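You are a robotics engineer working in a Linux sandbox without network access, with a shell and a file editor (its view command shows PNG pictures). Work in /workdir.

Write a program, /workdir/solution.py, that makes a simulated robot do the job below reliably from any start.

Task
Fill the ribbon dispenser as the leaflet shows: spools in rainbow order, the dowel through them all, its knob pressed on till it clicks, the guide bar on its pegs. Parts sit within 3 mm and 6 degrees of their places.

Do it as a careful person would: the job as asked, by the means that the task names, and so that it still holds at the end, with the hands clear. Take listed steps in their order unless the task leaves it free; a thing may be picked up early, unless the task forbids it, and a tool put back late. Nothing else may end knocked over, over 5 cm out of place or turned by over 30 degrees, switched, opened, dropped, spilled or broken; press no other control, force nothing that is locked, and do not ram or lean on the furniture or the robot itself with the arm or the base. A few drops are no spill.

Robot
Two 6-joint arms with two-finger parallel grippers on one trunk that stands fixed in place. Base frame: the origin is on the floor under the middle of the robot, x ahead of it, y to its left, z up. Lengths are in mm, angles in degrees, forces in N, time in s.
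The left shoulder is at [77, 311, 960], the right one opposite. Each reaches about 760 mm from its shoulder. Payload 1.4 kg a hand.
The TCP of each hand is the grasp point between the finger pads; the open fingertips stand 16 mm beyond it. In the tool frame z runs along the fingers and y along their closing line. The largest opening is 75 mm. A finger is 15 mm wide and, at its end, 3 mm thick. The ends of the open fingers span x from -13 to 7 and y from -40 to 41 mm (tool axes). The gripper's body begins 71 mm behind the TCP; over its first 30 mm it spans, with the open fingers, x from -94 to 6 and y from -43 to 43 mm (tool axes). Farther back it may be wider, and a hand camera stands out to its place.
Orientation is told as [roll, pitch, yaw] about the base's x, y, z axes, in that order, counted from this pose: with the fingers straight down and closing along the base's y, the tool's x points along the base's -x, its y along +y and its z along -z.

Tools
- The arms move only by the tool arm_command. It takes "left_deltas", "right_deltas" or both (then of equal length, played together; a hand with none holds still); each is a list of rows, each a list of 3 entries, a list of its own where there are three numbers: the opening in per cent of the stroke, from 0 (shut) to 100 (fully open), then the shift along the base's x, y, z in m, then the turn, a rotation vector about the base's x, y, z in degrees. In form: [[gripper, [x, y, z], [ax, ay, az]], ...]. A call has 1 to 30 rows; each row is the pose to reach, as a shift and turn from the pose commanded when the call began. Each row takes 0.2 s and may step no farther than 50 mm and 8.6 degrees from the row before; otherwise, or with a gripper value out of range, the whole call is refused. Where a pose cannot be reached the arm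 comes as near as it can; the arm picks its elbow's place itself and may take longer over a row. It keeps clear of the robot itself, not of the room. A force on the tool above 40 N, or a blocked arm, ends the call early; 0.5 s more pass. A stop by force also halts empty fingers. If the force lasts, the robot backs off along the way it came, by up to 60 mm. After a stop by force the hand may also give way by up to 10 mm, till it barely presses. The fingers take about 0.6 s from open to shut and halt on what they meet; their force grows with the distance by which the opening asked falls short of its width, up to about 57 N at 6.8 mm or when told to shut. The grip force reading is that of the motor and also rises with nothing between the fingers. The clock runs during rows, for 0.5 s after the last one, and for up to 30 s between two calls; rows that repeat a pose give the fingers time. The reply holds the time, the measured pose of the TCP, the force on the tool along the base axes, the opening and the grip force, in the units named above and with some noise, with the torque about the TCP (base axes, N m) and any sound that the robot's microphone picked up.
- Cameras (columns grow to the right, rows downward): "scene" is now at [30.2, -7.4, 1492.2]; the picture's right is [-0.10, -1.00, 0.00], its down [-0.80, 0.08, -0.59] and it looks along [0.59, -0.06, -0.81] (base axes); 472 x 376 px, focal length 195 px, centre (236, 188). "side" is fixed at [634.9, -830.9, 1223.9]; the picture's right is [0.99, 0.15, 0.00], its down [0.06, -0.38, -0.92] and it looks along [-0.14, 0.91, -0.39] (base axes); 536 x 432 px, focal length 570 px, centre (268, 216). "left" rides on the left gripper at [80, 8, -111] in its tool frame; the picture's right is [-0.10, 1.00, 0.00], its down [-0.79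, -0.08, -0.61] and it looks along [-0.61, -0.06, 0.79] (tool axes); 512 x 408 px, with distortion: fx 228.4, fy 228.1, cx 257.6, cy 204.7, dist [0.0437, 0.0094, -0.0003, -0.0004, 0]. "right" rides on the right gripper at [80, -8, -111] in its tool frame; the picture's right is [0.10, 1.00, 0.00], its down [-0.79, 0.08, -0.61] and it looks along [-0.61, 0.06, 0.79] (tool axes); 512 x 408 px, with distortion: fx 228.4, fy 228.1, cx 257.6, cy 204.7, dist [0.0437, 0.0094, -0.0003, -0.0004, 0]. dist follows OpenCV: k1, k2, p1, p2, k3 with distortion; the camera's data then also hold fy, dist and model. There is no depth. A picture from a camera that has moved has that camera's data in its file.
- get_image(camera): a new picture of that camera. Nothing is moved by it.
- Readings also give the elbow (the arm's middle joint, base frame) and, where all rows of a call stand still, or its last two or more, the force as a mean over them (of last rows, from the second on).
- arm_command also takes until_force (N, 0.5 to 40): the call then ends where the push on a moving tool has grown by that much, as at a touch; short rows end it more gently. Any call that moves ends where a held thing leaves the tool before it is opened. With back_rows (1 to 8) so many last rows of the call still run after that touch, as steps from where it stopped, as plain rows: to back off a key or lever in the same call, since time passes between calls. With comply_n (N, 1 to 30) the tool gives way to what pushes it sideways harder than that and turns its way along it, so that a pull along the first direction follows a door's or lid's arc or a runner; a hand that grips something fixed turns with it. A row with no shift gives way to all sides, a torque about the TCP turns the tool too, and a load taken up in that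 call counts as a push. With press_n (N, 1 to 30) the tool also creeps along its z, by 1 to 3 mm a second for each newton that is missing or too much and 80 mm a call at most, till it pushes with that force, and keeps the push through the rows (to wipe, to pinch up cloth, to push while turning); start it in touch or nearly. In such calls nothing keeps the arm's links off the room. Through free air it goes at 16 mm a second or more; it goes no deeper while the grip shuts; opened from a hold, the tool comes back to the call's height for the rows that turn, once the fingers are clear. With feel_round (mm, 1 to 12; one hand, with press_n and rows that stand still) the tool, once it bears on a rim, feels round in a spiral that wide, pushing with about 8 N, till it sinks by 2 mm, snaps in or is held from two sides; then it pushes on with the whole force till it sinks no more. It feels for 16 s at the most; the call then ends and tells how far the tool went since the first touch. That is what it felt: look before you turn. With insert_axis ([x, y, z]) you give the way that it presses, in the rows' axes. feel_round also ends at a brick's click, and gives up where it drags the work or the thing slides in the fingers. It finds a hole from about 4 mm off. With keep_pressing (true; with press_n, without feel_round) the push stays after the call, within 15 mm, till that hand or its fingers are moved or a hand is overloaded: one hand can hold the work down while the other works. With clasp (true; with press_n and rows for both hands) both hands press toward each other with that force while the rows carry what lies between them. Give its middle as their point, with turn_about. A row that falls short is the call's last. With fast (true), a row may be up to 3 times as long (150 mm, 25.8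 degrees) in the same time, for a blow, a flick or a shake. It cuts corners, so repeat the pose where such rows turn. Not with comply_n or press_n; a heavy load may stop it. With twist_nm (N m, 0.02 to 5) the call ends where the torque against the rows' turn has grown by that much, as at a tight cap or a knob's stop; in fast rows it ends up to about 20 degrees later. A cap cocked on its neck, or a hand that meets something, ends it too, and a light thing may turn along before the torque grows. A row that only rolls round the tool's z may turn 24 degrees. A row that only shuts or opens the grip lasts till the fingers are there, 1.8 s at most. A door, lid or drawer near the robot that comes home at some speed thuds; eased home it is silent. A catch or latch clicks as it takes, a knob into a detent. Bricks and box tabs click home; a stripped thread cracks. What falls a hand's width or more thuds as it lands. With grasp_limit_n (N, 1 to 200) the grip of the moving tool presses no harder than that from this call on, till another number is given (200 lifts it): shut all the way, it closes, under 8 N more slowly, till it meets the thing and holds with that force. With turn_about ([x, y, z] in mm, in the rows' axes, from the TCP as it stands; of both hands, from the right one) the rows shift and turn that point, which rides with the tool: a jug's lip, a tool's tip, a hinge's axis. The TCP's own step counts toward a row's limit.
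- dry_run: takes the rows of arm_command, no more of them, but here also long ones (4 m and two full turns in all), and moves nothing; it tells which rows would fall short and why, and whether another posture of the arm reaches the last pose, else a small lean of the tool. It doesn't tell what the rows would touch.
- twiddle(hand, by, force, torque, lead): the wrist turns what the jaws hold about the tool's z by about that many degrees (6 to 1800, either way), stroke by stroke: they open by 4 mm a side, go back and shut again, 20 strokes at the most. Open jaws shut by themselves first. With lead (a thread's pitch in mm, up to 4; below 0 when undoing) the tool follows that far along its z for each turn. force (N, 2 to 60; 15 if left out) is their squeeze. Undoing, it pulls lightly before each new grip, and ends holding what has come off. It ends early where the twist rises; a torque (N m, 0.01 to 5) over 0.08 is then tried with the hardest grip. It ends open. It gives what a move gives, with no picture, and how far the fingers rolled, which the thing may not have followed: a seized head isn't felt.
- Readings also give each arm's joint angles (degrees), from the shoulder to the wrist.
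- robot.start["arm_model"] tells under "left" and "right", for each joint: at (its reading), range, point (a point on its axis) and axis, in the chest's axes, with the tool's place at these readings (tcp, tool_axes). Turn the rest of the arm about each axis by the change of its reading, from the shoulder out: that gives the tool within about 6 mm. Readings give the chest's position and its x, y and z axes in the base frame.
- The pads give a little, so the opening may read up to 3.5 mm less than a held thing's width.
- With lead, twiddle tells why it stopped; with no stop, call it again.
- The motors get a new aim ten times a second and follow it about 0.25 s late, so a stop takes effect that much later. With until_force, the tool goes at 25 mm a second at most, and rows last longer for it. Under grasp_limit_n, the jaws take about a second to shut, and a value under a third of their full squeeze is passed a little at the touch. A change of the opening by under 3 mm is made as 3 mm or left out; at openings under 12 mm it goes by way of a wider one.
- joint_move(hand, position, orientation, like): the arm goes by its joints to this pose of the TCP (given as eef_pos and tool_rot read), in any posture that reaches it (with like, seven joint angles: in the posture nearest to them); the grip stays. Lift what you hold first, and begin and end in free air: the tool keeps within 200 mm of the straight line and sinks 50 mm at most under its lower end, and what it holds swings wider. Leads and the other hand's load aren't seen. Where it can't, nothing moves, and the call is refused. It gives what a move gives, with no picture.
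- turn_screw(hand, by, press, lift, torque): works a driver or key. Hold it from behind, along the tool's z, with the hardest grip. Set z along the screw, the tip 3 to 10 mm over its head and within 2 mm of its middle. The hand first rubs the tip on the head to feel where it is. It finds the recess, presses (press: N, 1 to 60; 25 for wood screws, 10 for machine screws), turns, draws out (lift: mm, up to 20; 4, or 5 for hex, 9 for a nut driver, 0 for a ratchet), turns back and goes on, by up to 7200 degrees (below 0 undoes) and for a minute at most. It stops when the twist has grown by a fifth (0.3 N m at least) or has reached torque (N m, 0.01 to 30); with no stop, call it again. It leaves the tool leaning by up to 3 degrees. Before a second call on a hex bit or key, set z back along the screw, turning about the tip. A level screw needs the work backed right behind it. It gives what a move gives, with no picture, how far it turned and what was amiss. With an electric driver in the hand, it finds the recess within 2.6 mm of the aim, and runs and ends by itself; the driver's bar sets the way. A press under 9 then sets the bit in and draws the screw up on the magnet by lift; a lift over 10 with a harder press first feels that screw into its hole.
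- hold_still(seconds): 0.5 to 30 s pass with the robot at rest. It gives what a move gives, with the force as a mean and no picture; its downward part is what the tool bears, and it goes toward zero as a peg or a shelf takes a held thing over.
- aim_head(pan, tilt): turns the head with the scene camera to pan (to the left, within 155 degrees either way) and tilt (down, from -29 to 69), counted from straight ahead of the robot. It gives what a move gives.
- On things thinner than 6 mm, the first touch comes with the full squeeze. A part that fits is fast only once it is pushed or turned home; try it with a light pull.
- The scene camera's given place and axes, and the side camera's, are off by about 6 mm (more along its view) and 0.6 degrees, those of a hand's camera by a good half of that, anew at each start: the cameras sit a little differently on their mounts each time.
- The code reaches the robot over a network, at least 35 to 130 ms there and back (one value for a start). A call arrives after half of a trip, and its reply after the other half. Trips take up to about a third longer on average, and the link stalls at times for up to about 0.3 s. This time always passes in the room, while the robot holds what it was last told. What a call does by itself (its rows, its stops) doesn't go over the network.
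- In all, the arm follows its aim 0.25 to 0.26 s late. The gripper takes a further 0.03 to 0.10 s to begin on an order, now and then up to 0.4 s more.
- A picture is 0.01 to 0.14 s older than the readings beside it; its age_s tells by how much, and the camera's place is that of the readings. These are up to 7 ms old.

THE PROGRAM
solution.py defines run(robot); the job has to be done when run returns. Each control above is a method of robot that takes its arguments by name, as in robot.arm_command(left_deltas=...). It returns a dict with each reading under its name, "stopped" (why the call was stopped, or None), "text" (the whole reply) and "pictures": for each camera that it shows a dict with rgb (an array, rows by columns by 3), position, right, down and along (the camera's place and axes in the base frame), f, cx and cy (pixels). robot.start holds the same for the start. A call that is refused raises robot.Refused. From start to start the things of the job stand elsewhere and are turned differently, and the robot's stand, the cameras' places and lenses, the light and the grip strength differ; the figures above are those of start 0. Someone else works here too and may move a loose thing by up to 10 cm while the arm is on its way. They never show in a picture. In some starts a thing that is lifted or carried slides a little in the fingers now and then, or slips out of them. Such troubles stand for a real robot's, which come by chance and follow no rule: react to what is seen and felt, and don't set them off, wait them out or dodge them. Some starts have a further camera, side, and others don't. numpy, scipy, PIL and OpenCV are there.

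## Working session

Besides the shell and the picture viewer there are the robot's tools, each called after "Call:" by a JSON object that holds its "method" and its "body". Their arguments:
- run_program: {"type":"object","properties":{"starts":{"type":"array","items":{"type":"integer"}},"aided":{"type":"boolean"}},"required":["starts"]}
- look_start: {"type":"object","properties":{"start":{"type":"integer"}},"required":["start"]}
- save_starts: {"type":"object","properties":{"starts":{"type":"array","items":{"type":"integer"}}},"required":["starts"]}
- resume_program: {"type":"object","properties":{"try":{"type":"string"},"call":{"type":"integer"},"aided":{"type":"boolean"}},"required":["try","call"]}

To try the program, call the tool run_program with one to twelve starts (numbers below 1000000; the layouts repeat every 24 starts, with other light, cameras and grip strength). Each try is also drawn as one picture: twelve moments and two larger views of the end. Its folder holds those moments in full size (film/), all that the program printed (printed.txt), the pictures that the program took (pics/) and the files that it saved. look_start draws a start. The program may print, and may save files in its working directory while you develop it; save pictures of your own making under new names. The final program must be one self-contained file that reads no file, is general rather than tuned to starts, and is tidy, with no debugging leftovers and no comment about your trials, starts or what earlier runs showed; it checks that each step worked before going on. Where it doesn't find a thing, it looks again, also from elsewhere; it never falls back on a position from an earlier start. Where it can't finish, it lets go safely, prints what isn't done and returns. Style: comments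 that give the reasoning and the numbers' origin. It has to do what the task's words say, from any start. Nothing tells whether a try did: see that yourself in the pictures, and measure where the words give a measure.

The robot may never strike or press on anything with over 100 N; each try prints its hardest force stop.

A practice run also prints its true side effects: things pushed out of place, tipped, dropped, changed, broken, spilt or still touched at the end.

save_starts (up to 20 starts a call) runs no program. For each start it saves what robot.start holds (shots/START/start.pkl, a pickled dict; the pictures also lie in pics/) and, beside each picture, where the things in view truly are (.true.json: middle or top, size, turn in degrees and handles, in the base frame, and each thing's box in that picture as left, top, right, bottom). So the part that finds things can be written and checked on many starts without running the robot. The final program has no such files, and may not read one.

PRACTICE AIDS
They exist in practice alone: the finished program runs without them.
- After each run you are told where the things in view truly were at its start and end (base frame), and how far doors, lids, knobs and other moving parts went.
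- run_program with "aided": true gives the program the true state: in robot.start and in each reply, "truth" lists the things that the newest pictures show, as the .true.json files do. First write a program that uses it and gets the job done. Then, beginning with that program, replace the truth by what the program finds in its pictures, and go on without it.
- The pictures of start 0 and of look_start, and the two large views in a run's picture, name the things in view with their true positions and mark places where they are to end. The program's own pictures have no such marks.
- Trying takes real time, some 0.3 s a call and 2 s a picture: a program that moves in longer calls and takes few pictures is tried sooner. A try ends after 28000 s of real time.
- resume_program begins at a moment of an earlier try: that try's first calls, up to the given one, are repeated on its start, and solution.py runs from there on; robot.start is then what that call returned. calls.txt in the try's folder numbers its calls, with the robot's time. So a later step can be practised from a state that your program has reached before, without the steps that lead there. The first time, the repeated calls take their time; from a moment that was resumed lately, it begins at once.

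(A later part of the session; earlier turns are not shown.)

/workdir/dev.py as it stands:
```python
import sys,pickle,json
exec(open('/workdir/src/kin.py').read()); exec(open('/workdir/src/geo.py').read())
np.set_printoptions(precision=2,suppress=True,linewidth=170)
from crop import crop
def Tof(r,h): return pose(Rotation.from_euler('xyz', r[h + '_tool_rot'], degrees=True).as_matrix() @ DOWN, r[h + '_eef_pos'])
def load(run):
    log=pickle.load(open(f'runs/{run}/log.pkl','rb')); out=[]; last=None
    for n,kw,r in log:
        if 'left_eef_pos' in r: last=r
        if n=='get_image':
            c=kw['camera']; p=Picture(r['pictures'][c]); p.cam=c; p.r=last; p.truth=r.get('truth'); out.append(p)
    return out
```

```bash
cd /workdir; cat s/h_hands.py
```

```text
# ---------------------------------------------------------------------------------------- hands

# Places on the table within the arms' reach, for keeping track of a search.
SPOTS = np.array([(x, y, TABLE_Z + 20.0) for x in range(120, 800, 30) for y in range(-600, 900, 30)])


# The way out of the cradle for each kind of part, and how far along it the part is free.
EXITS = {'spool': (Z, 58), 'dowel': (X, 202), 'knob': (-X, 15), 'bar': (Z, 13)}


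def course(*legs):
    """Rows on straight legs from zero. A leg is its number of rows and the twist at its end."""
    ends = [np.zeros(6)] + [np.array(end, float) for _, end in legs]
    return np.vstack([np.linspace(a, b, rows + 1)[1:] for (rows, _), a, b in zip(legs, ends, ends[1:])])


class Hands:
    """Moving, looking, gripping and letting go."""

    def __init__(self, robot):
        self.rig = Rig(robot)
        self.world = self.rig.world
        self.room = Room(self.world)
        self.planner = Planner(self.room)
        self.unseen = np.ones(len(SPOTS))

    # Moving.

    def go(self, hand, path, give=7.0):
        """Follows a path, and returns by how many mm the hand fell short. The arm yields some 5 mm for
        each newton, so falling short by more than `give` means that it has met something."""
        world = self.world
        give += 12 * (self.rig.adrift[hand] == 3)
        stopped = self.rig.follow(hand, path)
        for holder in SIDE:
            if (load := world.load(holder)) and world.opening[holder] < 3:
                world.lose(load)
                raise Failed(f'the {load} slipped out of the {holder} hand')
        short = norm((tool_at(hand, path[-1]) - tool_at(hand, world.q[hand]))[:3, 3])
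        if stopped:
            raise Failed(f'the {hand} hand was stopped ({stopped})')
        if short > give:
            self.rig.relax(hand)
            raise Failed(f'the {hand} hand was held up {short:.0f} mm short')
        return short

    def path_through(self, hand, poses):
        """The readings for poses that begin at the present one. The joints' slack follows their way."""
        way = self.world.way[hand]
        last = self.rig.ways(hand, self.world.readings_for(hand, poses, way))[-1]
        path = self.world.readings_for(hand, poses, np.linspace(way, last, len(poses)))
        if leeway(path[-1]) < -1:
            raise Failed(f'the {hand} hand is at the end of its reach')
        return path

    def slide(self, hand, T, step=12.0, give=7.0):
        """Straight to a pose, by so many mm a row."""
        return self.go(hand, paced(hand, self.path_through(hand, line(self.world.tool(hand), T, 12)), step, step / 3), give)

    def engagement(self, hand):
        """How deep the hand's load is in the cradle, on the dowel or on the pegs; 0 if it is free."""
        name = self.world.load(hand)
        if not name:
            return 0
        (axis, free), off = EXITS[kind(name)], (self.world.between('cradle', name) - HOMES[name])[:3, 3]
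        return max(free - off @ axis, 0) if norm(np.cross(off, axis)) < 20 else 0

    def free_hands(self):
        return [hand for hand in SIDE if not self.engagement(hand)]

    def withdraw(self, hand):
        """Takes the load back the way it came."""
        world, depth = self.world, self.engagement(hand)
        if depth:
            axis = world.pose('cradle')[:3, :3] @ EXITS[kind(world.load(hand))][0]
            self.slide(hand, moved(world.tool(hand), (depth + 10) * axis), 6, 15)

    def travel(self, hand, q):
        if np.abs(q - self.world.q[hand]).max() > 1.5:
            self.withdraw(hand)
            self.go(hand, self.room.route(hand, q), 12)

    def come(self, hand, T):
        """To a pose, by whatever way is free."""
        q = self.world.readings_for(hand, T)
        if leeway(q) < -1:
            raise Failed(f'the {hand} hand is at the end of its reach')
        self.travel(hand, q)

    def park(self, hand):
        self.travel(hand, PARKED[hand])

    def trim(self, hand, T, points, within):
        """Brings points of the tool's frame to where the pose T puts them, to within so many mm."""
        world, bias = self.world, 0
        for _ in range(5):
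            if norm(apply(world.tool(hand), points) - apply(T, points)).max() < within:
                return
            q = world.readings_for(hand, T)
            self.rig.shake(hand, q + bias)
            bias = np.clip(bias + 0.5 * (q - world.q[hand]), -0.3, 0.3)

    def wiggle(self, hand, pivot, twists):
        """Moves the tool by twists, one a row, about a point and along the cradle's axes."""
        frame = pose(self.world.pose('cradle')[:3, :3], pivot)
        return self.go(hand, self.path_through(hand, frame @ twist(twists) @ inv(frame) @ self.world.tool(hand)), 15)

    # Looking.

    def study(self, picture, wanted=()):
        world = self.world
        seen = world.study(picture, wanted)
        if sum(world.carrier(name) == 'cradle' for name in seen) > 2:  # the spools in it tell where it is
            seen.add('cradle')
            world.misses['cradle'] = 0
        if 'cradle' in seen and world.carrier('dowel') == 'cradle':  # and it tells where the hidden dowel is
            seen.add('dowel')
        for name in seen:
            if world.carrier(name) == 'table':
                self.room.admit(name)
        spots = apply(inv(world.camera(picture.hand)), SPOTS)
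        self.unseen *= 1 - 0.7 * (picture.sees(spots) & (norm(spots) < 550))
        return seen

    def look(self, hand, *wanted):
        """Takes a picture, and tells whether it shows all that is wanted."""
        return set(wanted) <= self.study(self.rig.picture(hand), wanted)

    def in_view(self, hand, q, points):
        """For each posture and point: is the point in the clear part of the picture, and how far is it?"""
        sights = apply(inv(self.world.tool(hand, q=q)), points) - LENS[hand][:3, 3]
        slopes = sights[..., :2] / np.maximum(sights[..., 2:], 1)
        return (slopes[..., 0] < 0) & (slopes[..., 0] > -0.62) & (np.abs(slopes[..., 1]) < 0.9), norm(sights)

    def search(self, names):
        """Looks over the table till the parts are found: first around where they were, or near the others."""
        world = self.world
        self.unseen[:] = np.maximum(self.unseen, 0.5 * any(name in world.parts for name in names))
        for turn_ in range(16):
            missing = [name for name in names if not world.knows(name)]
            if not missing:
                return
            lost = [name for name in missing if name in world.parts]
            hints = [world.pose(name)[:2, 3] for name in lost or world.parts] or [(450, 100)]
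            near = np.exp(-0.5 * (norm(SPOTS[:, None, :2] - hints).min(1) / (70 + 15 * turn_ if lost else 170)) ** 2)
            weights, options = self.unseen ** 2 * (near + 0.002), []
            for hand, target in itertools.product(self.free_hands(), world.random.choice(SPOTS, 4, p=weights / weights.sum())):
                q = self.room.views(hand, target, 260, 420)
                q = q[self.room.clearance_at(hand, q) > 25] if len(q) else q
                if len(q):
                    T = world.tool(hand, q=q)
                    clear, far = self.in_view(hand, q, SPOTS)
                    # Steep views part the spools of a row best. The unknown is kept 110 mm below the gripper.
                    steep = np.clip((T[:, 2, 3:] - TABLE_Z + 100) / far - 0.45, 0, 0.35)
                    centres, radii = self.room.balls(hand, T, STROKE, self.room.held(hand))
                    gain = (clear * (far < 520) * steep) @ weights * ((centres[..., 2] - radii).min(1) > TABLE_Z + 110)
                    gain *= (0.4 if world.load(hand) else 1) / (1 + norm(q - world.q[hand]) / 300)
                    options.append((gain.max(), hand, q[gain.argmax()]))
            gain, hand, q = max(options, key=lambda option: option[0], default=(0, None, None))
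            if gain > 0:
                self.travel(hand, q)
                self.look(hand, *(missing if turn_ > 7 else lost))
        missing = [name for name in names if not world.knows(name)]
        if missing:
            raise Failed('not found: ' + ', '.join(missing))

    def viewpoint(self, hand, groups, near, liking, busy=()):
        """The posture with the freest sight of some groups of points, and its worth, to which liking(q, rays)
        adds. It keeps clear of the other arm's coming postures, `busy`."""
        world, other, points = self.world, OTHER[hand], np.vstack(groups)
        rooms = [self.room] + [self.room.supposing(other, posture) for posture in busy]
        scene = {name: entry for name, entry in world.scene().items() if name != hand}

        def best_of(q, count):
            eyes = apply(world.tool(hand, q=q), LENS[hand][:3, 3])
            clear, distance = self.in_view(hand, q, points)
            for i, point in enumerate(points):
                rays, arm = unit(eyes - point), arm_balls(other, world.q[other]) - point
                reach = np.clip(rays @ arm.T, 0, distance[:, i, None])
                clear[:, i] &= cast(point + 4 * rays.mean(0), rays, scene)[0] > distance[:, i] - 10
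                clear[:, i] &= norm(reach[..., None] * rays[:, None] - arm).min(1) > ARM_RADIUS
            shares = [group.mean(1) for group in np.split(clear, np.cumsum([len(group) for group in groups[:-1]], dtype=int), 1)]
            # From under 35 degrees the parts stand against things that have no model, not against the mat.
            rays = unit(points.mean(0) - eyes)
            worth = np.mean(shares, 0) + 0.5 * np.min(shares, 0) - np.abs(distance.mean(1) - near) / 500
            worth += liking(q, rays) - 5 * np.maximum(rays[:, 2] + 0.57, 0) - 0.3 * np.maximum(3 - leeway(q), 0)
            order = np.argsort(-worth)[:80]
            q, worth = q[order], worth[order] - sum(0.1 * np.maximum(24 - room.clearance_at(hand, q[order]), 0) for room in rooms)
            order = np.argsort(-worth)[:count]
            return q[order], worth[order]

        q, worth = best_of(np.vstack([world.q[hand], self.room.views(hand, points.mean(0), near - 30, near + 170)]), 8)
        for degrees in (8, 4):
            q, worth = best_of(np.vstack([q, q.repeat(40, 0) + world.random.normal(0, degrees, (40 * len(q), 6))]), 5)
        return q[0], worth[0]

    def inspect(self, name, hand=None, like=None):
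        """Looks closely at a part, if possible from a posture like the given one. Tells whether it was seen."""
        world, options = self.world, []
        points = np.array([world.pose(name)[:3, 3]]) + (45 * Z if name == 'cradle' else 0)
        for hand in [hand] if hand else self.free_hands():
            near = world.q[hand] if like is None else like
            q, worth = self.viewpoint(hand, [points], 220, lambda q, rays: -norm(q - near) / 200 - 0.4 * rays[:, 2])
            options.append((worth - 0.4 * bool(world.load(hand)), hand, q))
        _, hand, q = max(options, key=lambda option: option[0])
        self.travel(hand, q)
        return self.look(hand, name)

    def locate(self, name):
        """Makes sure of a part that was missed: by a closer look, or else by a search."""
        world = self.world
        if world.misses[name] == 1 and world.carrier(name) not in SIDE and not self.inspect(name):
            world.lose(name)
        self.search([name])

    def approach(self, hand, name, goal):
        """To the pose goal(), which depends on a part, and a look at that part. If the arm's errors there are
        still unsure by over 3 mm, it first looks from further off."""
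        world = self.world
        q = world.readings_for(hand, goal())
        if np.trace(world.doubt(lambda x: inv(world.tool(hand, x, q)) @ world.pose(name, x))) > 4 ** 2:
            self.confirm(name, self.inspect(name, hand, q))
        self.come(hand, goal())
        self.confirm(name, self.look(hand, name))

    def confirm(self, name, seen):
        if not seen:
            self.world.misses[name] += 1
            raise Failed(f'the {name} was not seen where it was expected')

    # Gripping.

    def close_on(self, hand, name, width, grasp):
        """Grips a part; `grasp` is the tool's pose in the part's frame."""
        world, rig = self.world, self.rig

        def goal(back=50):
            return world.pose(name) @ grasp @ shift(-back * Z)

        def gap(opening):
            return self.room.clearance(hand, np.array([goal(back) for back in (0, 20, 50)]), opening, None, [name], 6.0).min()

        openings = [min(width + extra, STROKE) for extra in (22, 16, 12, 9, 6)]
        rig.grip[hand] = max(openings, key=lambda opening: min(gap(opening), (opening - width) / 2))
        self.approach(hand, name, goal)
        for back in (22, 0):
            off = twist_of(inv(world.tool(hand)) @ goal(back + 25))
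            if norm(off[:3]) > 15 or norm(off[3:]) > 10 or gap(width + 6) < -0.5:
                raise Failed(f'the {name} lies otherwise than planned')
            self.slide(hand, goal(back))
            if back:
                self.look(hand, name)
        self.trim(hand, goal(0), np.zeros((1, 3)), 3)
        if abs(rig.set_grip(hand, 0) - width + 1.5) > 3.5:
            felt = world.opening[hand]
            self.let_go(hand, width + 8)
            world.nudge(name, 5, 8)
            raise Failed(f'the fingers shut to {felt:.0f} mm on the {name}')

    def hold(self, hand, name):
        """From now on the part rides on the hand. The pads have centred it and turned it parallel to them."""
        world = self.world
        place = world.between(hand, name)
        if name == 'bar':
            across = np.cross(place[:3, 1], Y) * np.sign(place[1, 1])
        else:
            across = np.cross(place[:3, 0], place[:3, 0] * [1, 0, 1])
        pinch = apply(place, (inv(place)[:3, 3] @ X) * X)
        place = shift(pinch * [1, 0, 1]) @ turn(np.degrees(across)) @ shift(-pinch) @ place
        lever = np.eye(6)
        lever[:3, 3:] = np.radians(np.cross(np.eye(3), place[:3, 3] - pinch * [1, 0, 1])).T
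        world.put(name, hand, world.tool(hand) @ place, along(place, lever @ spread([1.5, 0.3, 1.5], [0.6, 2, 0.6]) @ lever.T))

    def get_clear(self, hand, first):
        """Moves by a short first leg, which frees the hand, and then on by 33 mm: in the same direction
        if there is room and reach for that, else up and aside."""
        world, start = self.world, self.world.tool(hand)
        free = moved(start, first)
        onward = [33 * unit(first), 33 * Z, *(33 * Z + 30 * turns(Z, range(0, 360, 45))[:, :3, 0])]

        def ease(way):
            q = world.readings_for(hand, way[4:])
            return min(self.room.clearance_at(hand, q).min(), leeway(q).min(), 2)

        way = max((np.vstack([line(start, free, 3), line(free, moved(free, by), 8)]) for by in onward), key=ease)
        self.go(hand, paced(hand, self.path_through(hand, way), 12, 4), 9)

    def take(self, hand, name, width, grasp):
        self.close_on(hand, name, width, grasp)
        self.hold(hand, name)
        self.get_clear(hand, 12 * Z)

    def let_go(self, hand, opening):
        self.rig.set_grip(hand, opening)
        self.get_clear(hand, -15 * self.world.tool(hand)[:3, 2])

    def fetch(self, name, putters):
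        """Takes a part, if possible so that one of the putters can put it in. Returns the hand."""
        self.locate(name)
        rating, hand, width, grasp = self.planner.best_grasp(name, putters)
        if rating == -np.inf:
            self.world.misses[name] = 1
            raise Failed(f'no grasp for the {name}')
        self.park(OTHER[hand])
        self.take(hand, name, width, grasp)
        return hand

    def set_down(self, hand, putters=tuple(SIDE), berths=()):
        """Puts the load down for a while."""
        world, name = self.world, self.world.load(hand)
        self.withdraw(hand)
        self.look(hand, name)
        place = self.planner.resting_place(hand, putters, berths)

        def goal(up):
            return moved(place, up * Z) @ world.between(name, hand)

        if OTHER[hand] in self.free_hands():
            self.park(OTHER[hand])
        self.come(hand, goal(45))
        self.look(hand, name)
        self.slide(hand, goal(12))
        self.slide(hand, goal(-1), 4, 12)
        world.put(name, 'table', moved(world.pose(name), (place - world.pose(name))[2, 3] * Z), along(place, spread([3, 3, 0.5], [1, 1, 4])))
        self.let_go(hand, world.opening[hand] + 8)
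        self.confirm(name, self.look(hand, name))

    def empty_hands(self, but=None):
        for hand in SIDE:
            if self.world.load(hand) not in (None, but):
                self.set_down(hand)
```

```bash
cd /workdir; cat s/e_rig.py; cat x/all2.py; cat x/dev.py
```

```text
# ------------------------------------------------------------------------------------------ rig

# Each kind of part's weight (N), from how far it pulls the arm down, and its centre of mass.
WEIGHTS = {'spool': (0.25, (0, 0, 0)), 'dowel': (0.15, (-60, 0, 0)), 'knob': (0.07, (0, 0, 0)), 'bar': (0.3, (0, 0, 0))}


class Rig:
    """The robot's calls. Paths are given as joint readings; every reply goes into the world."""

    def __init__(self, robot):
        self.robot, self.reply = robot, robot.start
        self.aim = {hand: self.reading(hand) for hand in SIDE}  # the commanded pose, which no reply tells
        self.adrift = dict.fromkeys(SIDE, 0)  # after a stop the aim is a guess, till so many free moves have told it
        self.grip = {hand: STROKE for hand in SIDE}
        self.heard = ''
        self.world = World(self.aim)
        self.pictures = {hand: Picture(hand, robot.start['pictures'][hand]) for hand in SIDE}

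    def reading(self, hand):
        rotation = Rotation.from_euler('xyz', self.reply[hand + '_tool_rot'], degrees=True).as_matrix()
        return pose(rotation, self.reply[hand + '_eef_pos']) @ FINGERS_DOWN

    def force(self, hand):
        return np.array(self.reply.get(hand + '_mean force', self.reply[hand + '_wrist_force']))

    def effort(self, hand, q, point, force):
        """How far the joints' commands have to lie beyond q for a force at a point of the tool's frame."""
        true = q + self.world.joint_errors(hand, q, 0, self.world.x)
        return torques(hand, links(hand, true), apply(tool_at(hand, true), point), force) / STIFFNESS

    def bearing(self, hand, q):
        """The commands that hold the joints at q against the weight of the load."""
        name = self.world.load(hand)
        if not name:
            return q
        weight, centre = WEIGHTS[kind(name)]
        return q + self.effort(hand, q, apply(self.world.between(hand, name), centre), weight * Z)

    def ways(self, hand, path):
        """Which way each joint goes at each row; a turn back by less than a quarter degree counts in part."""
        steps = np.diff(path, axis=0, prepend=[self.world.q[hand]]) / 0.12
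        return np.array(list(itertools.accumulate(steps, lambda way, step: np.clip(way + step, -1, 1), initial=self.world.way[hand]))[1:])

    def command(self, aims, ways):
        """One call. For each hand that takes part: a stack of poses, and the way its joints go last."""
        count, rows = max(map(len, aims.values())), {}
        for hand, poses in aims.items():
            poses = poses[np.minimum(np.arange(count), len(poses) - 1)]
            shifts, spins = (poses - self.aim[hand])[:, :3, 3] / 1000, turn_of(poses @ inv(self.aim[hand]))
            rows[hand + '_deltas'] = [[100 * self.grip[hand] / STROKE, a.tolist(), b.tolist()] for a, b in zip(shifts, spins)]
        try:
            self.reply = self.robot.arm_command(**rows)
        except self.robot.Refused as refusal:
            raise Failed(f'a move was refused: {refusal}') from None
        for hand in SIDE:
            self.world.arm_moved(hand, joints_at(hand, self.reading(hand)), ways.get(hand, self.world.way[hand]))
            self.world.opening[hand] = self.reply[hand + '_opening']
        self.heard += self.reply.get('heard', '')
        # A row that falls short ends the call like a stop, but is told under a key of its own.
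        stopped = self.reply['stopped'] or next((why for key, why in self.reply.items() if 'out of reach' in key), None)
        for hand, poses in aims.items():
            self.aim[hand] = poses[-1]
            if stopped:
                self.guess_aim(hand)
                self.adrift[hand] = 3
        return stopped

    def guess_aim(self, hand):
        """Right to a millimetre after a move through free air, and to some ten after a stop."""
        self.aim[hand] = tool_at(hand, self.bearing(hand, self.world.q[hand]) + LAG * self.world.way[hand])

    def follow(self, hand, path):
        """Leads a hand along a path. Returns why it was stopped, if it was."""
        while len(path):
            # A call has 30 rows at most, and beyond a quarter turn their rotation vectors spread apart.
            within = np.cumprod(norm(turn_of(inv(self.aim[hand]) @ tool_at(hand, path[:29]))) < 90).sum()
            part, path = np.split(path, [max(within, 1)])
            ways = self.ways(hand, part)
            commands = tool_at(hand, self.bearing(hand, part) + LAG * ways)
            before = self.world.q[hand]
            stopped = self.command({hand: commands[[*range(len(part)), -1]]}, {hand: ways[-1]})
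            if stopped:
                return stopped
            if self.adrift[hand] and norm(self.world.q[hand] - before) > 5:
                self.guess_aim(hand)
                self.adrift[hand] -= 1
        return None

    def shake(self, hand, q):
        """A shiver that dies away leaves each joint in the middle of its friction's dead band."""
        swings = np.outer([1, -0.9, 0.8, -0.7, 0.6, -0.5, 0.45, -0.4, 0.35, -0.3, 0.2, -0.1, 0, 0], [0.6, 0.8, -1.2, 1, 0.8, 0.8])
        return self.command({hand: tool_at(hand, self.bearing(hand, q) + swings[2:])}, {hand: np.zeros(6)})

    def press(self, rests, forces):
        """The hands push with these forces while they are where the readings `rests` put them. The soft joints
        need the command some 5 mm further on for each newton, and turned by a degree."""
        aims = {}
        for hand, rest in rests.items():
            goal = rest + self.effort(hand, self.world.q[hand], np.zeros(3), forces[hand])
            aims[hand] = tool_at(hand, np.linspace(joints_at(hand, self.aim[hand]), goal, 5)[[1, 2, 3, 4, 4]])
        return self.command(aims, {})

    def relax(self, hand):
        """Takes the command back to where the arm is, so that it presses no more."""
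        start = joints_at(hand, self.aim[hand])
        path = paced(hand, np.linspace(start, self.bearing(hand, self.world.q[hand]), 20), 25, 4)
        self.command({hand: tool_at(hand, path)}, {hand: np.zeros(6)})
        self.adrift[hand] = 3

    def set_grip(self, hand, opening):
        self.grip[hand] = min(opening, STROKE)
        self.command({hand: self.aim[hand][None]}, {})
        return self.world.opening[hand]

    def picture(self, hand):
        self.pictures[hand] = Picture(hand, self.robot.get_image(camera=hand)['pictures'][hand])
        return self.pictures[hand]


def experiment(job,robot):
    w=job.world
    if not RESUME:
        job.begin()
        for n in RAINBOW: job.fit(n)
        job.stood=w.pose('cradle'); checkpoint(job,'spools')
    job.fit('dowel'); print('dowel',np.round(job.off_home('dowel'),1)); checkpoint(job,'dowel')
    job.fit('knob'); print('knob',np.round(job.off_home('knob'),1),twist_of(inv(job.stood)@w.pose('cradle')).round()); checkpoint(job,'knob')
    job.persist('back',lambda: job.swing(job.stood),lambda: job.near(job.stood))
    job.fit('bar'); print('bar',np.round(job.off_home('bar'),1),twist_of(inv(job.stood)@w.pose('cradle')).round())
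    for h in SIDE: job.park(h)
import pickle,time,traceback,os,zlib,base64
np.set_printoptions(precision=2,suppress=True,linewidth=190)
NAMES={'dispenser cradle':'cradle','guide bar':'bar','end knob':'knob','spool dowel':'dowel',**{c+' satin spool':c for c in RAINBOW}}
class Logged:
    def __init__(s,robot):
        s.r=robot; s.start=robot.start; s.Refused=robot.Refused; s.log=[]; s.n=0; s.clock=0; s.truth={}
    def __getattr__(s,n):
        def f(**kw):
            r=getattr(s.r,n)(**kw); s.n+=1; s.clock=r.get('clock',s.clock)
            s.truth.update({NAMES[t['name']]:t for t in r.get('truth',[]) if t['name'] in NAMES})
            s.log.append((s.n,n,kw,{k:v for k,v in r.items() if k!='pictures'})); 
            odd=[l for l in r['text'].split('\n') if l.strip() and not l.startswith(('clock','left','right','chest','head pan'))]
            odd=[l for l in odd if not l.startswith('stops so far')]+[l for l in r['text'].split('\n') if 'out of reach' in l]
            if n=='arm_command' and odd: note('  REPLY',odd)
            return r
        return f
LOG=[]; LOOKS=[]; STATE={}; T0=time.time()
def note(*a):
    R=STATE['robot']; LOG.append('%3d %5.0fs '%(R.n,R.clock)+' '.join(str(x) for x in a))
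def world_state(w): return copy.deepcopy({k:v for k,v in vars(w).items()})
def checkpoint(job,tag):
    st={'world':world_state(job.world),'room':{k:v for k,v in vars(job.room).items() if k!='world'},'rig':{k:v for k,v in vars(job.rig).items() if k not in('world','robot','pictures','reply')},
        'job':{k:v for k,v in vars(job).items() if k not in('world','rig','room','planner')},'n':STATE['robot'].n}
    pickle.dump(st,open(f'cp_{tag}.pkl','wb')); note('CHECKPOINT',tag)
def restore(robot,st):
    job=Job.__new__(Job); w=World.__new__(World); vars(w).update(st['world'])
    job.world=w; job.rig=Rig.__new__(Rig); vars(job.rig).update(st['rig'],world=w,robot=robot,pictures={},reply=robot.start)
    job.room=Room.__new__(Room); vars(job.room).update(st['room'],world=w); job.planner=Planner(job.room); vars(job).update(st['job']); robot.n=st['n']
    return job
_study=World.study; _accept=World.accept; ACC=[]
def accept(w,hand,name,s):
    ACC.append('%s %.2f/%d%s'%(name[:3],s.share,s.count,'' if (k:=w.learn(hand,name,s)[2])<15 else ' !%.0f'%k)); _accept(w,hand,name,s)
def study(w,p,wanted=()):
    ACC.clear(); raw=p.rgb.astype(np.uint8); t=time.time(); before=world_state(w); seen=_study(w,p,wanted)
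    note('look#%d'%len(LOOKS),p.hand[0],wanted or '',', '.join(ACC),*['MISS '+n for n in wanted if n not in seen],*['m:%s%d'%(n,k) for n,k in w.misses.items() if k],'(%.1fs)'%(time.time()-t))
    LOOKS.append(dict(hand=p.hand,png=cv2.imencode('.png',raw)[1],matrix=p.matrix,dist=p.dist,before=before,after=world_state(w),wanted=wanted,truth=dict(STATE['robot'].truth),n=STATE['robot'].n)); return seen
World.study=study; World.accept=accept
def traced(cls,name,after=None):
    f=getattr(cls,name)
    def g(s,*a,**k):
        if not after: note(name,*[x for x in a if isinstance(x,(str,int,float,list))])
        r=f(s,*a,**k)
        if after: note(name,*after(s,r,*a,**k))
        return r
    setattr(cls,name,g)
def terr(w,hand,T):
    e=twist_of(inv(T)@w.tool(hand)); return [hand[0],'err',(T[:3,:3]@e[:3]).round(1),'%.1f°'%norm(e[3:])]
for n in 'search inspect approach close_on let_go fetch park set_down swing take_head squeeze'.split(): traced(Job,n)
traced(Job,'slide',lambda s,r,hand,T,*a,**k: terr(s.world,hand,T)+['F',s.rig.force(hand)])
traced(Rig,'shake',lambda s,r,hand,q,*a,**k: [hand[0],'dq',(s.world.q[hand]-q).round(2),(tool_at(hand,s.world.q[hand])-tool_at(hand,q))[:3,3].round(1)])
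traced(Rig,'set_grip',lambda s,r,hand,o,**k: [hand[0],o,'->',r])
traced(Job,'seat_for',lambda s,r,hand: [name:=s.world.load(hand),'held',twist_of(s.world.between(hand,name))[:3].round(1),'axis',s.world.between(hand,name)[:3,0].round(2),'seat',r[:3,3].round(0)])
_print=print
def print(*a): _print(*a); note('PRINT',*a)
def run(robot):
    robot=Logged(robot); STATE['robot']=robot; job=None
    try:
        job=restore(robot,pickle.loads(zlib.decompress(base64.b85decode(RESUME)))) if RESUME else Job(robot)
        experiment(job,robot)
    except Exception: print(traceback.format_exc())
    finally:
        if job: checkpoint(job,'end')
        open('log.txt','w').write('\n'.join(LOG)+'\n'); pickle.dump(LOOKS,open('looks.pkl','wb')); pickle.dump(robot.log,open('log.pkl','wb')); pickle.dump(MOVES,open('moves.pkl','wb'))
        _print('real %.0fs, %d looks, %d calls'%(time.time()-T0,len(LOOKS),robot.n))
MOVES=[]; _command=Rig.command
def command(s,aims,ways,**k):
    r=_command(s,aims,ways,**k); w=s.world
    for h in ways:
        MOVES.append(dict(n=STATE['robot'].n,hand=h,cmd=joints_at(h,aims[h][-1]),rows=len(aims[h]),way=ways[h],q=w.q[h].copy(),load=w.load(h),held=w.between(h,w.load(h)) if w.load(h) else None,path=joints_at(h,aims[h])))
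    return r
Rig.command=command
traced(Rig,'press',lambda s,r,rests,forces: ['%s F %.1f read %.1f off %.0f'%(h[0],norm(f),norm(s.force(h)),norm((s.aim[h]-tool_at(h,s.world.q[h]))[:3,3])) for h,f in forces.items()]+['out %.1f'%(-204-s.world.between('dowel','knob')[0,3])])
traced(Job,'wiggle',lambda s,r,hand,*a,**k: [hand[0],'short %.1f'%r,'F',s.rig.force(hand)])
def fitstate(job,r,eye,name,point,*a):
    w=job.world; D=w.between('cradle',name); t=STATE['robot'].truth; out=[name,'out %.1f'%(D[0,3]-HOMES[name][0,3]),'org',(D[:3,3]-HOMES[name][:3,3])[1:].round(1),'tip',(apply(D,point)-HOMES[name][:3,3])[1:].round(1),'sd',np.sqrt(np.diag(job.doubt_in_cradle(name,point))).round(2),'cradle',w.pose('cradle')[:2,3].round(1)]
    if name in t and 'cradle' in t:
        C=turn(t['cradle']['yaw']*Z,[*t['cradle']['centre'][:2],740]); out+=['TRUE',(apply(inv(C),t[name]['centre'])-HOMES[name][:3,3]+(98*X if name=='dowel' else 0)).round(1)]
    return out
traced(Job,'watch',fitstate)
traced(Job,'viewpoint',lambda s,r,hand,pts,*a,**k: [hand[0],'worth %.2f'%r[1],'moves %.0f'%norm(r[0]-s.world.q[hand]),'eye',(apply(s.world.tool(hand,q=r[0]),LENS[hand][:3,3])-np.vstack(pts).mean(0))@s.world.pose('cradle')[:3,:3] if 'cradle' in s.world.parts else ''])
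```

```bash
cd /workdir; grep -n "CHECKPOINT" runs/014_start2/log.txt; awk '/CHECKPOINT spools/{f=1} f' runs/014_start2/log.txt | cut -c1-200 | head -70
```

```text
156:121   244s CHECKPOINT spools
785:490   851s CHECKPOINT end
121   244s CHECKPOINT spools
121   244s search ['cradle']
121   244s fetch dowel
121   244s search ['dowel']
121   244s park right
121   244s close_on left dowel 22
121   244s approach left dowel
123   250s look#39 l ('dowel',) dow 0.55/85 (0.4s)
124   252s slide l err [2.4 0.1 2.4] 0.4° F [-0.5  0.2  0.3]
125   252s look#40 l ('dowel',)  MISS dowel (1.8s)
126   256s slide l err [-0.  -0.8  1.7] 0.3° F [-2.5 -0.1  0.7]
127   257s set_grip l 0 -> 20.8
128   259s seat_for dowel held [ 0.7 -0.   6.8] axis [-0.87 -0.    0.5 ] seat [102.  11.  37.]
129   259s look#41 l ('dowel',) dow 0.68/77 (0.5s)
131   262s look#42 l ('dowel',) dow 0.76/76 (0.2s)
131   262s viewpoint r worth 0.42 moves 168 eye [ 135.67 -242.01  198.1 ]
133   267s look#43 r ('cradle', 'dowel') cra 0.93/164 !16, red 1.00/24, ora 0.79/29, yel 0.81/26, gre 0.80/30, blu 1.00/20, bar 0.74/171, dow 0.96/114 !20 (1.1s)
133   267s watch dowel out 230.7 org [-3.4 25.3] tip [-2.2 20.1] sd [0.64 0.75 0.78] cradle [361.6 357. ] TRUE [229.4  -3.3  23.8]
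134   270s slide l err [-0.3  2.3 -1.6] 0.3° F [1.  0.6 0.7]
135   270s look#44 l ('dowel',) dow 0.91/77 (0.4s)
135   270s viewpoint r worth 1.39 moves 0 eye [ 153.22 -238.13  210.96]
136   270s look#45 r ('cradle', 'dowel') cra 0.92/151, red 0.96/24, ora 0.72/32, yel 0.82/22, gre 0.83/29, blu 0.96/23, bar 0.74/170, dow 0.99/97 !27 (1.3s)
136   270s watch dowel out 203.1 org [ 1.7 -0.7] tip [ 2.6 -2.6] sd [0.93 1.31 1.44] cradle [361.6 356.6] TRUE [202.2   1.8  -1.2]
137   270s look#46 l ('dowel',) dow 0.90/77 (0.5s)
137   270s viewpoint r worth 1.39 moves 0 eye [ 153.28 -237.47  211.15]
138   270s look#47 r ('cradle', 'dowel') cra 0.92/151, red 0.96/25, ora 0.74/34, yel 0.70/20, gre 0.89/28, blu 0.91/23, bar 0.73/169, dow 0.97/96 !29 (1.3s)
138   270s watch dowel out 202.8 org [ 1.8 -0.9] tip [ 2.7 -2.7] sd [0.9  1.28 1.41] cradle [361.6 356.2] TRUE [202.2   1.8  -1.2]
139   270s look#48 l ('dowel',) dow 0.91/77 (0.6s)
139   270s viewpoint r worth 1.40 moves 0 eye [ 153.03 -237.14  211.64]
140   270s look#49 r ('cradle', 'dowel') cra 0.92/149, red 0.92/25, ora 0.74/34, yel 0.65/20, gre 0.89/28, blu 0.96/24, bar 0.74/170, dow 0.97/98 !24 (1.2s)
140   270s watch dowel out 204.5 org [ 2.3 -1.7] tip [0.3 0.4] sd [0.61 0.7  0.8 ] cradle [362.2 355.7] TRUE [202.2   1.8  -1.2]
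141   280s slide l err [-0.1  1.8 -2.3] 0.2° F [-1.4 -0.3 -0.4]
142   283s shake l dq [-0.11  0.07 -0.13  0.03 -0.06 -0.04] [ 0.5  0.9 -0.1]
143   285s slide l err [ 5.5 -3.1  5. ] 1.3° F [ 2.4 -1.2 -0.1]
143   285s viewpoint r worth 1.42 moves 0 eye [ 157.24 -235.71  213.56]
144   285s look#50 r ('cradle', 'dowel') cra 0.92/146, red 0.86/28, ora 0.71/35, yel 0.76/17, gre 0.90/30, blu 0.95/22, bar 0.76/169, dow 0.96/100 (1.0s)
144   285s watch dowel out 195.4 org [0.3 5.2] tip [ 0.3 -0.1] sd [0.65 0.76 0.74] cradle [361.7 355.9] TRUE [195.2   0.1   2.8]
145   288s slide l err [ 1.  -0.2 -0.2] 0.3° F [-0.9  0.6  0.2]
146   288s look#51 l ('dowel',) dow 0.91/77 (0.4s)
146   288s viewpoint r worth 1.42 moves 0 eye [ 153.01 -235.    212.56]
147   288s look#52 r ('cradle', 'dowel') cra 0.95/153, red 0.86/29, ora 0.68/34, yel 0.71/21, gre 0.86/28, blu 0.89/19, bar 0.76/168, dow 0.89/97 !16 (1.1s)
147   288s watch dowel out 207.7 org [ 0.4 -0.6] tip [-0.7  0.8] sd [0.63 0.74 0.82] cradle [361.9 355.6] TRUE [206.3   0.7  -1.2]
148   288s look#53 l ('dowel',) dow 0.90/77 (0.4s)
148   288s viewpoint r worth 1.40 moves 0 eye [ 152.78 -234.83  212.71]
149   288s look#54 r ('cradle', 'dowel') cra 0.93/151, red 0.86/28, ora 0.72/32, yel 0.67/18, gre 0.92/25, blu 0.95/20, bar 0.76/168, dow 0.93/92 (1.0s)
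149   288s watch dowel out 208.1 org [ 0.4 -0.7] tip [-1.1  1.1] sd [0.62 0.71 0.81] cradle [362.1 355.5] TRUE [206.3   0.7  -1.2]
150   288s look#55 l ('dowel',) dow 0.90/77 (0.4s)
150   288s viewpoint r worth 1.40 moves 0 eye [ 152.65 -234.69  212.85]
151   288s look#56 r ('cradle', 'dowel') cra 0.93/144, red 0.87/30, ora 0.66/35, yel 0.72/18, gre 0.89/28, blu 0.94/18, bar 0.74/168, dow 0.95/95 (1.4s)
151   288s watch dowel out 208.3 org [ 0.4 -0.7] tip [-1.3  1. ] sd [0.61 0.69 0.79] cradle [362.2 355.3] TRUE [206.3   0.7  -1.2]
152   297s slide l err [-0.4  1.  -0.7] 0.4° F [ 1.3 -0.6 -0.7]
153   299s slide l err [ 7.8 -3.1  5.4] 1.7° F [ 1.8 -1.1  0.1]
153   299s viewpoint r worth 1.39 moves 0 eye [ 157.03 -236.12  214.08]
154   299s look#57 r ('cradle', 'dowel') cra 0.91/148, red 0.90/30, ora 0.74/34, yel 0.63/19, gre 0.96/25, blu 0.95/21, bar 0.76/169, dow 0.93/89 (1.5s)
154   299s watch dowel out 198.0 org [1.5 5.9] tip [ 2.7 -0.9] sd [0.66 0.74 0.74] cradle [362.5 355.3] TRUE [195.9   2.8   1.8]
155   303s slide l err [0.3 1.5 0. ] 0.0° F [-0.8 -0.3 -0.5]
156   303s look#58 l ('dowel',) dow 0.88/77 (0.4s)
156   303s viewpoint r worth 1.43 moves 0 eye [ 153.82 -235.46  213.05]
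157   303s look#59 r ('cradle', 'dowel') cra 0.93/151, red 0.87/31, ora 0.76/34, yel 0.68/19, gre 0.86/29, blu 1.00/19, bar 0.75/170, dow 0.91/98 (1.0s)
157   303s watch dowel out 205.8 org [1.6 0.2] tip [1.2 0.3] sd [0.65 0.72 0.81] cradle [362.5 355.1] TRUE [203.1   2.3  -1.2]
158   303s look#60 l ('dowel',) dow 0.90/77 (0.3s)
158   303s viewpoint r worth 1.42 moves 0 eye [ 153.87 -235.31  213.2 ]
159   303s look#61 r ('cradle', 'dowel') cra 0.93/151, red 0.87/31, ora 0.70/33, yel 0.61/18, gre 0.86/29, blu 1.00/20, bar 0.76/168, dow 0.89/98 (1.1s)
159   303s watch dowel out 206.0 org [1.5 0.1] tip [1.  0.6] sd [0.66 0.7  0.8 ] cradle [362.5 355. ] TRUE [203.1   2.3  -1.2]
160   303s look#62 l ('dowel',) dow 0.90/77 (0.4s)
160   303s viewpoint r worth 1.41 moves 0 eye [ 153.62 -235.16  213.22]
161   303s look#63 r ('cradle', 'dowel') cra 0.93/153, red 0.87/30, ora 0.71/31, yel 0.61/18, gre 0.93/28, blu 0.95/19, bar 0.75/170, dow 0.90/97 (1.3s)
161   303s watch dowel out 206.3 org [1.3 0.1] tip [0.7 0.6] sd [0.65 0.68 0.8 ] cradle [362.6 354.9] TRUE [203.1   2.3  -1.2]
162   312s slide l err [-1.7 -0.4 -3.8] 0.6° F [ 0.9 -0.4  0.2]
163   315s shake l dq [-0.06  0.24 -0.19 -0.02  0.04 -0.04] [ 0.5  0.7 -1.1]
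```

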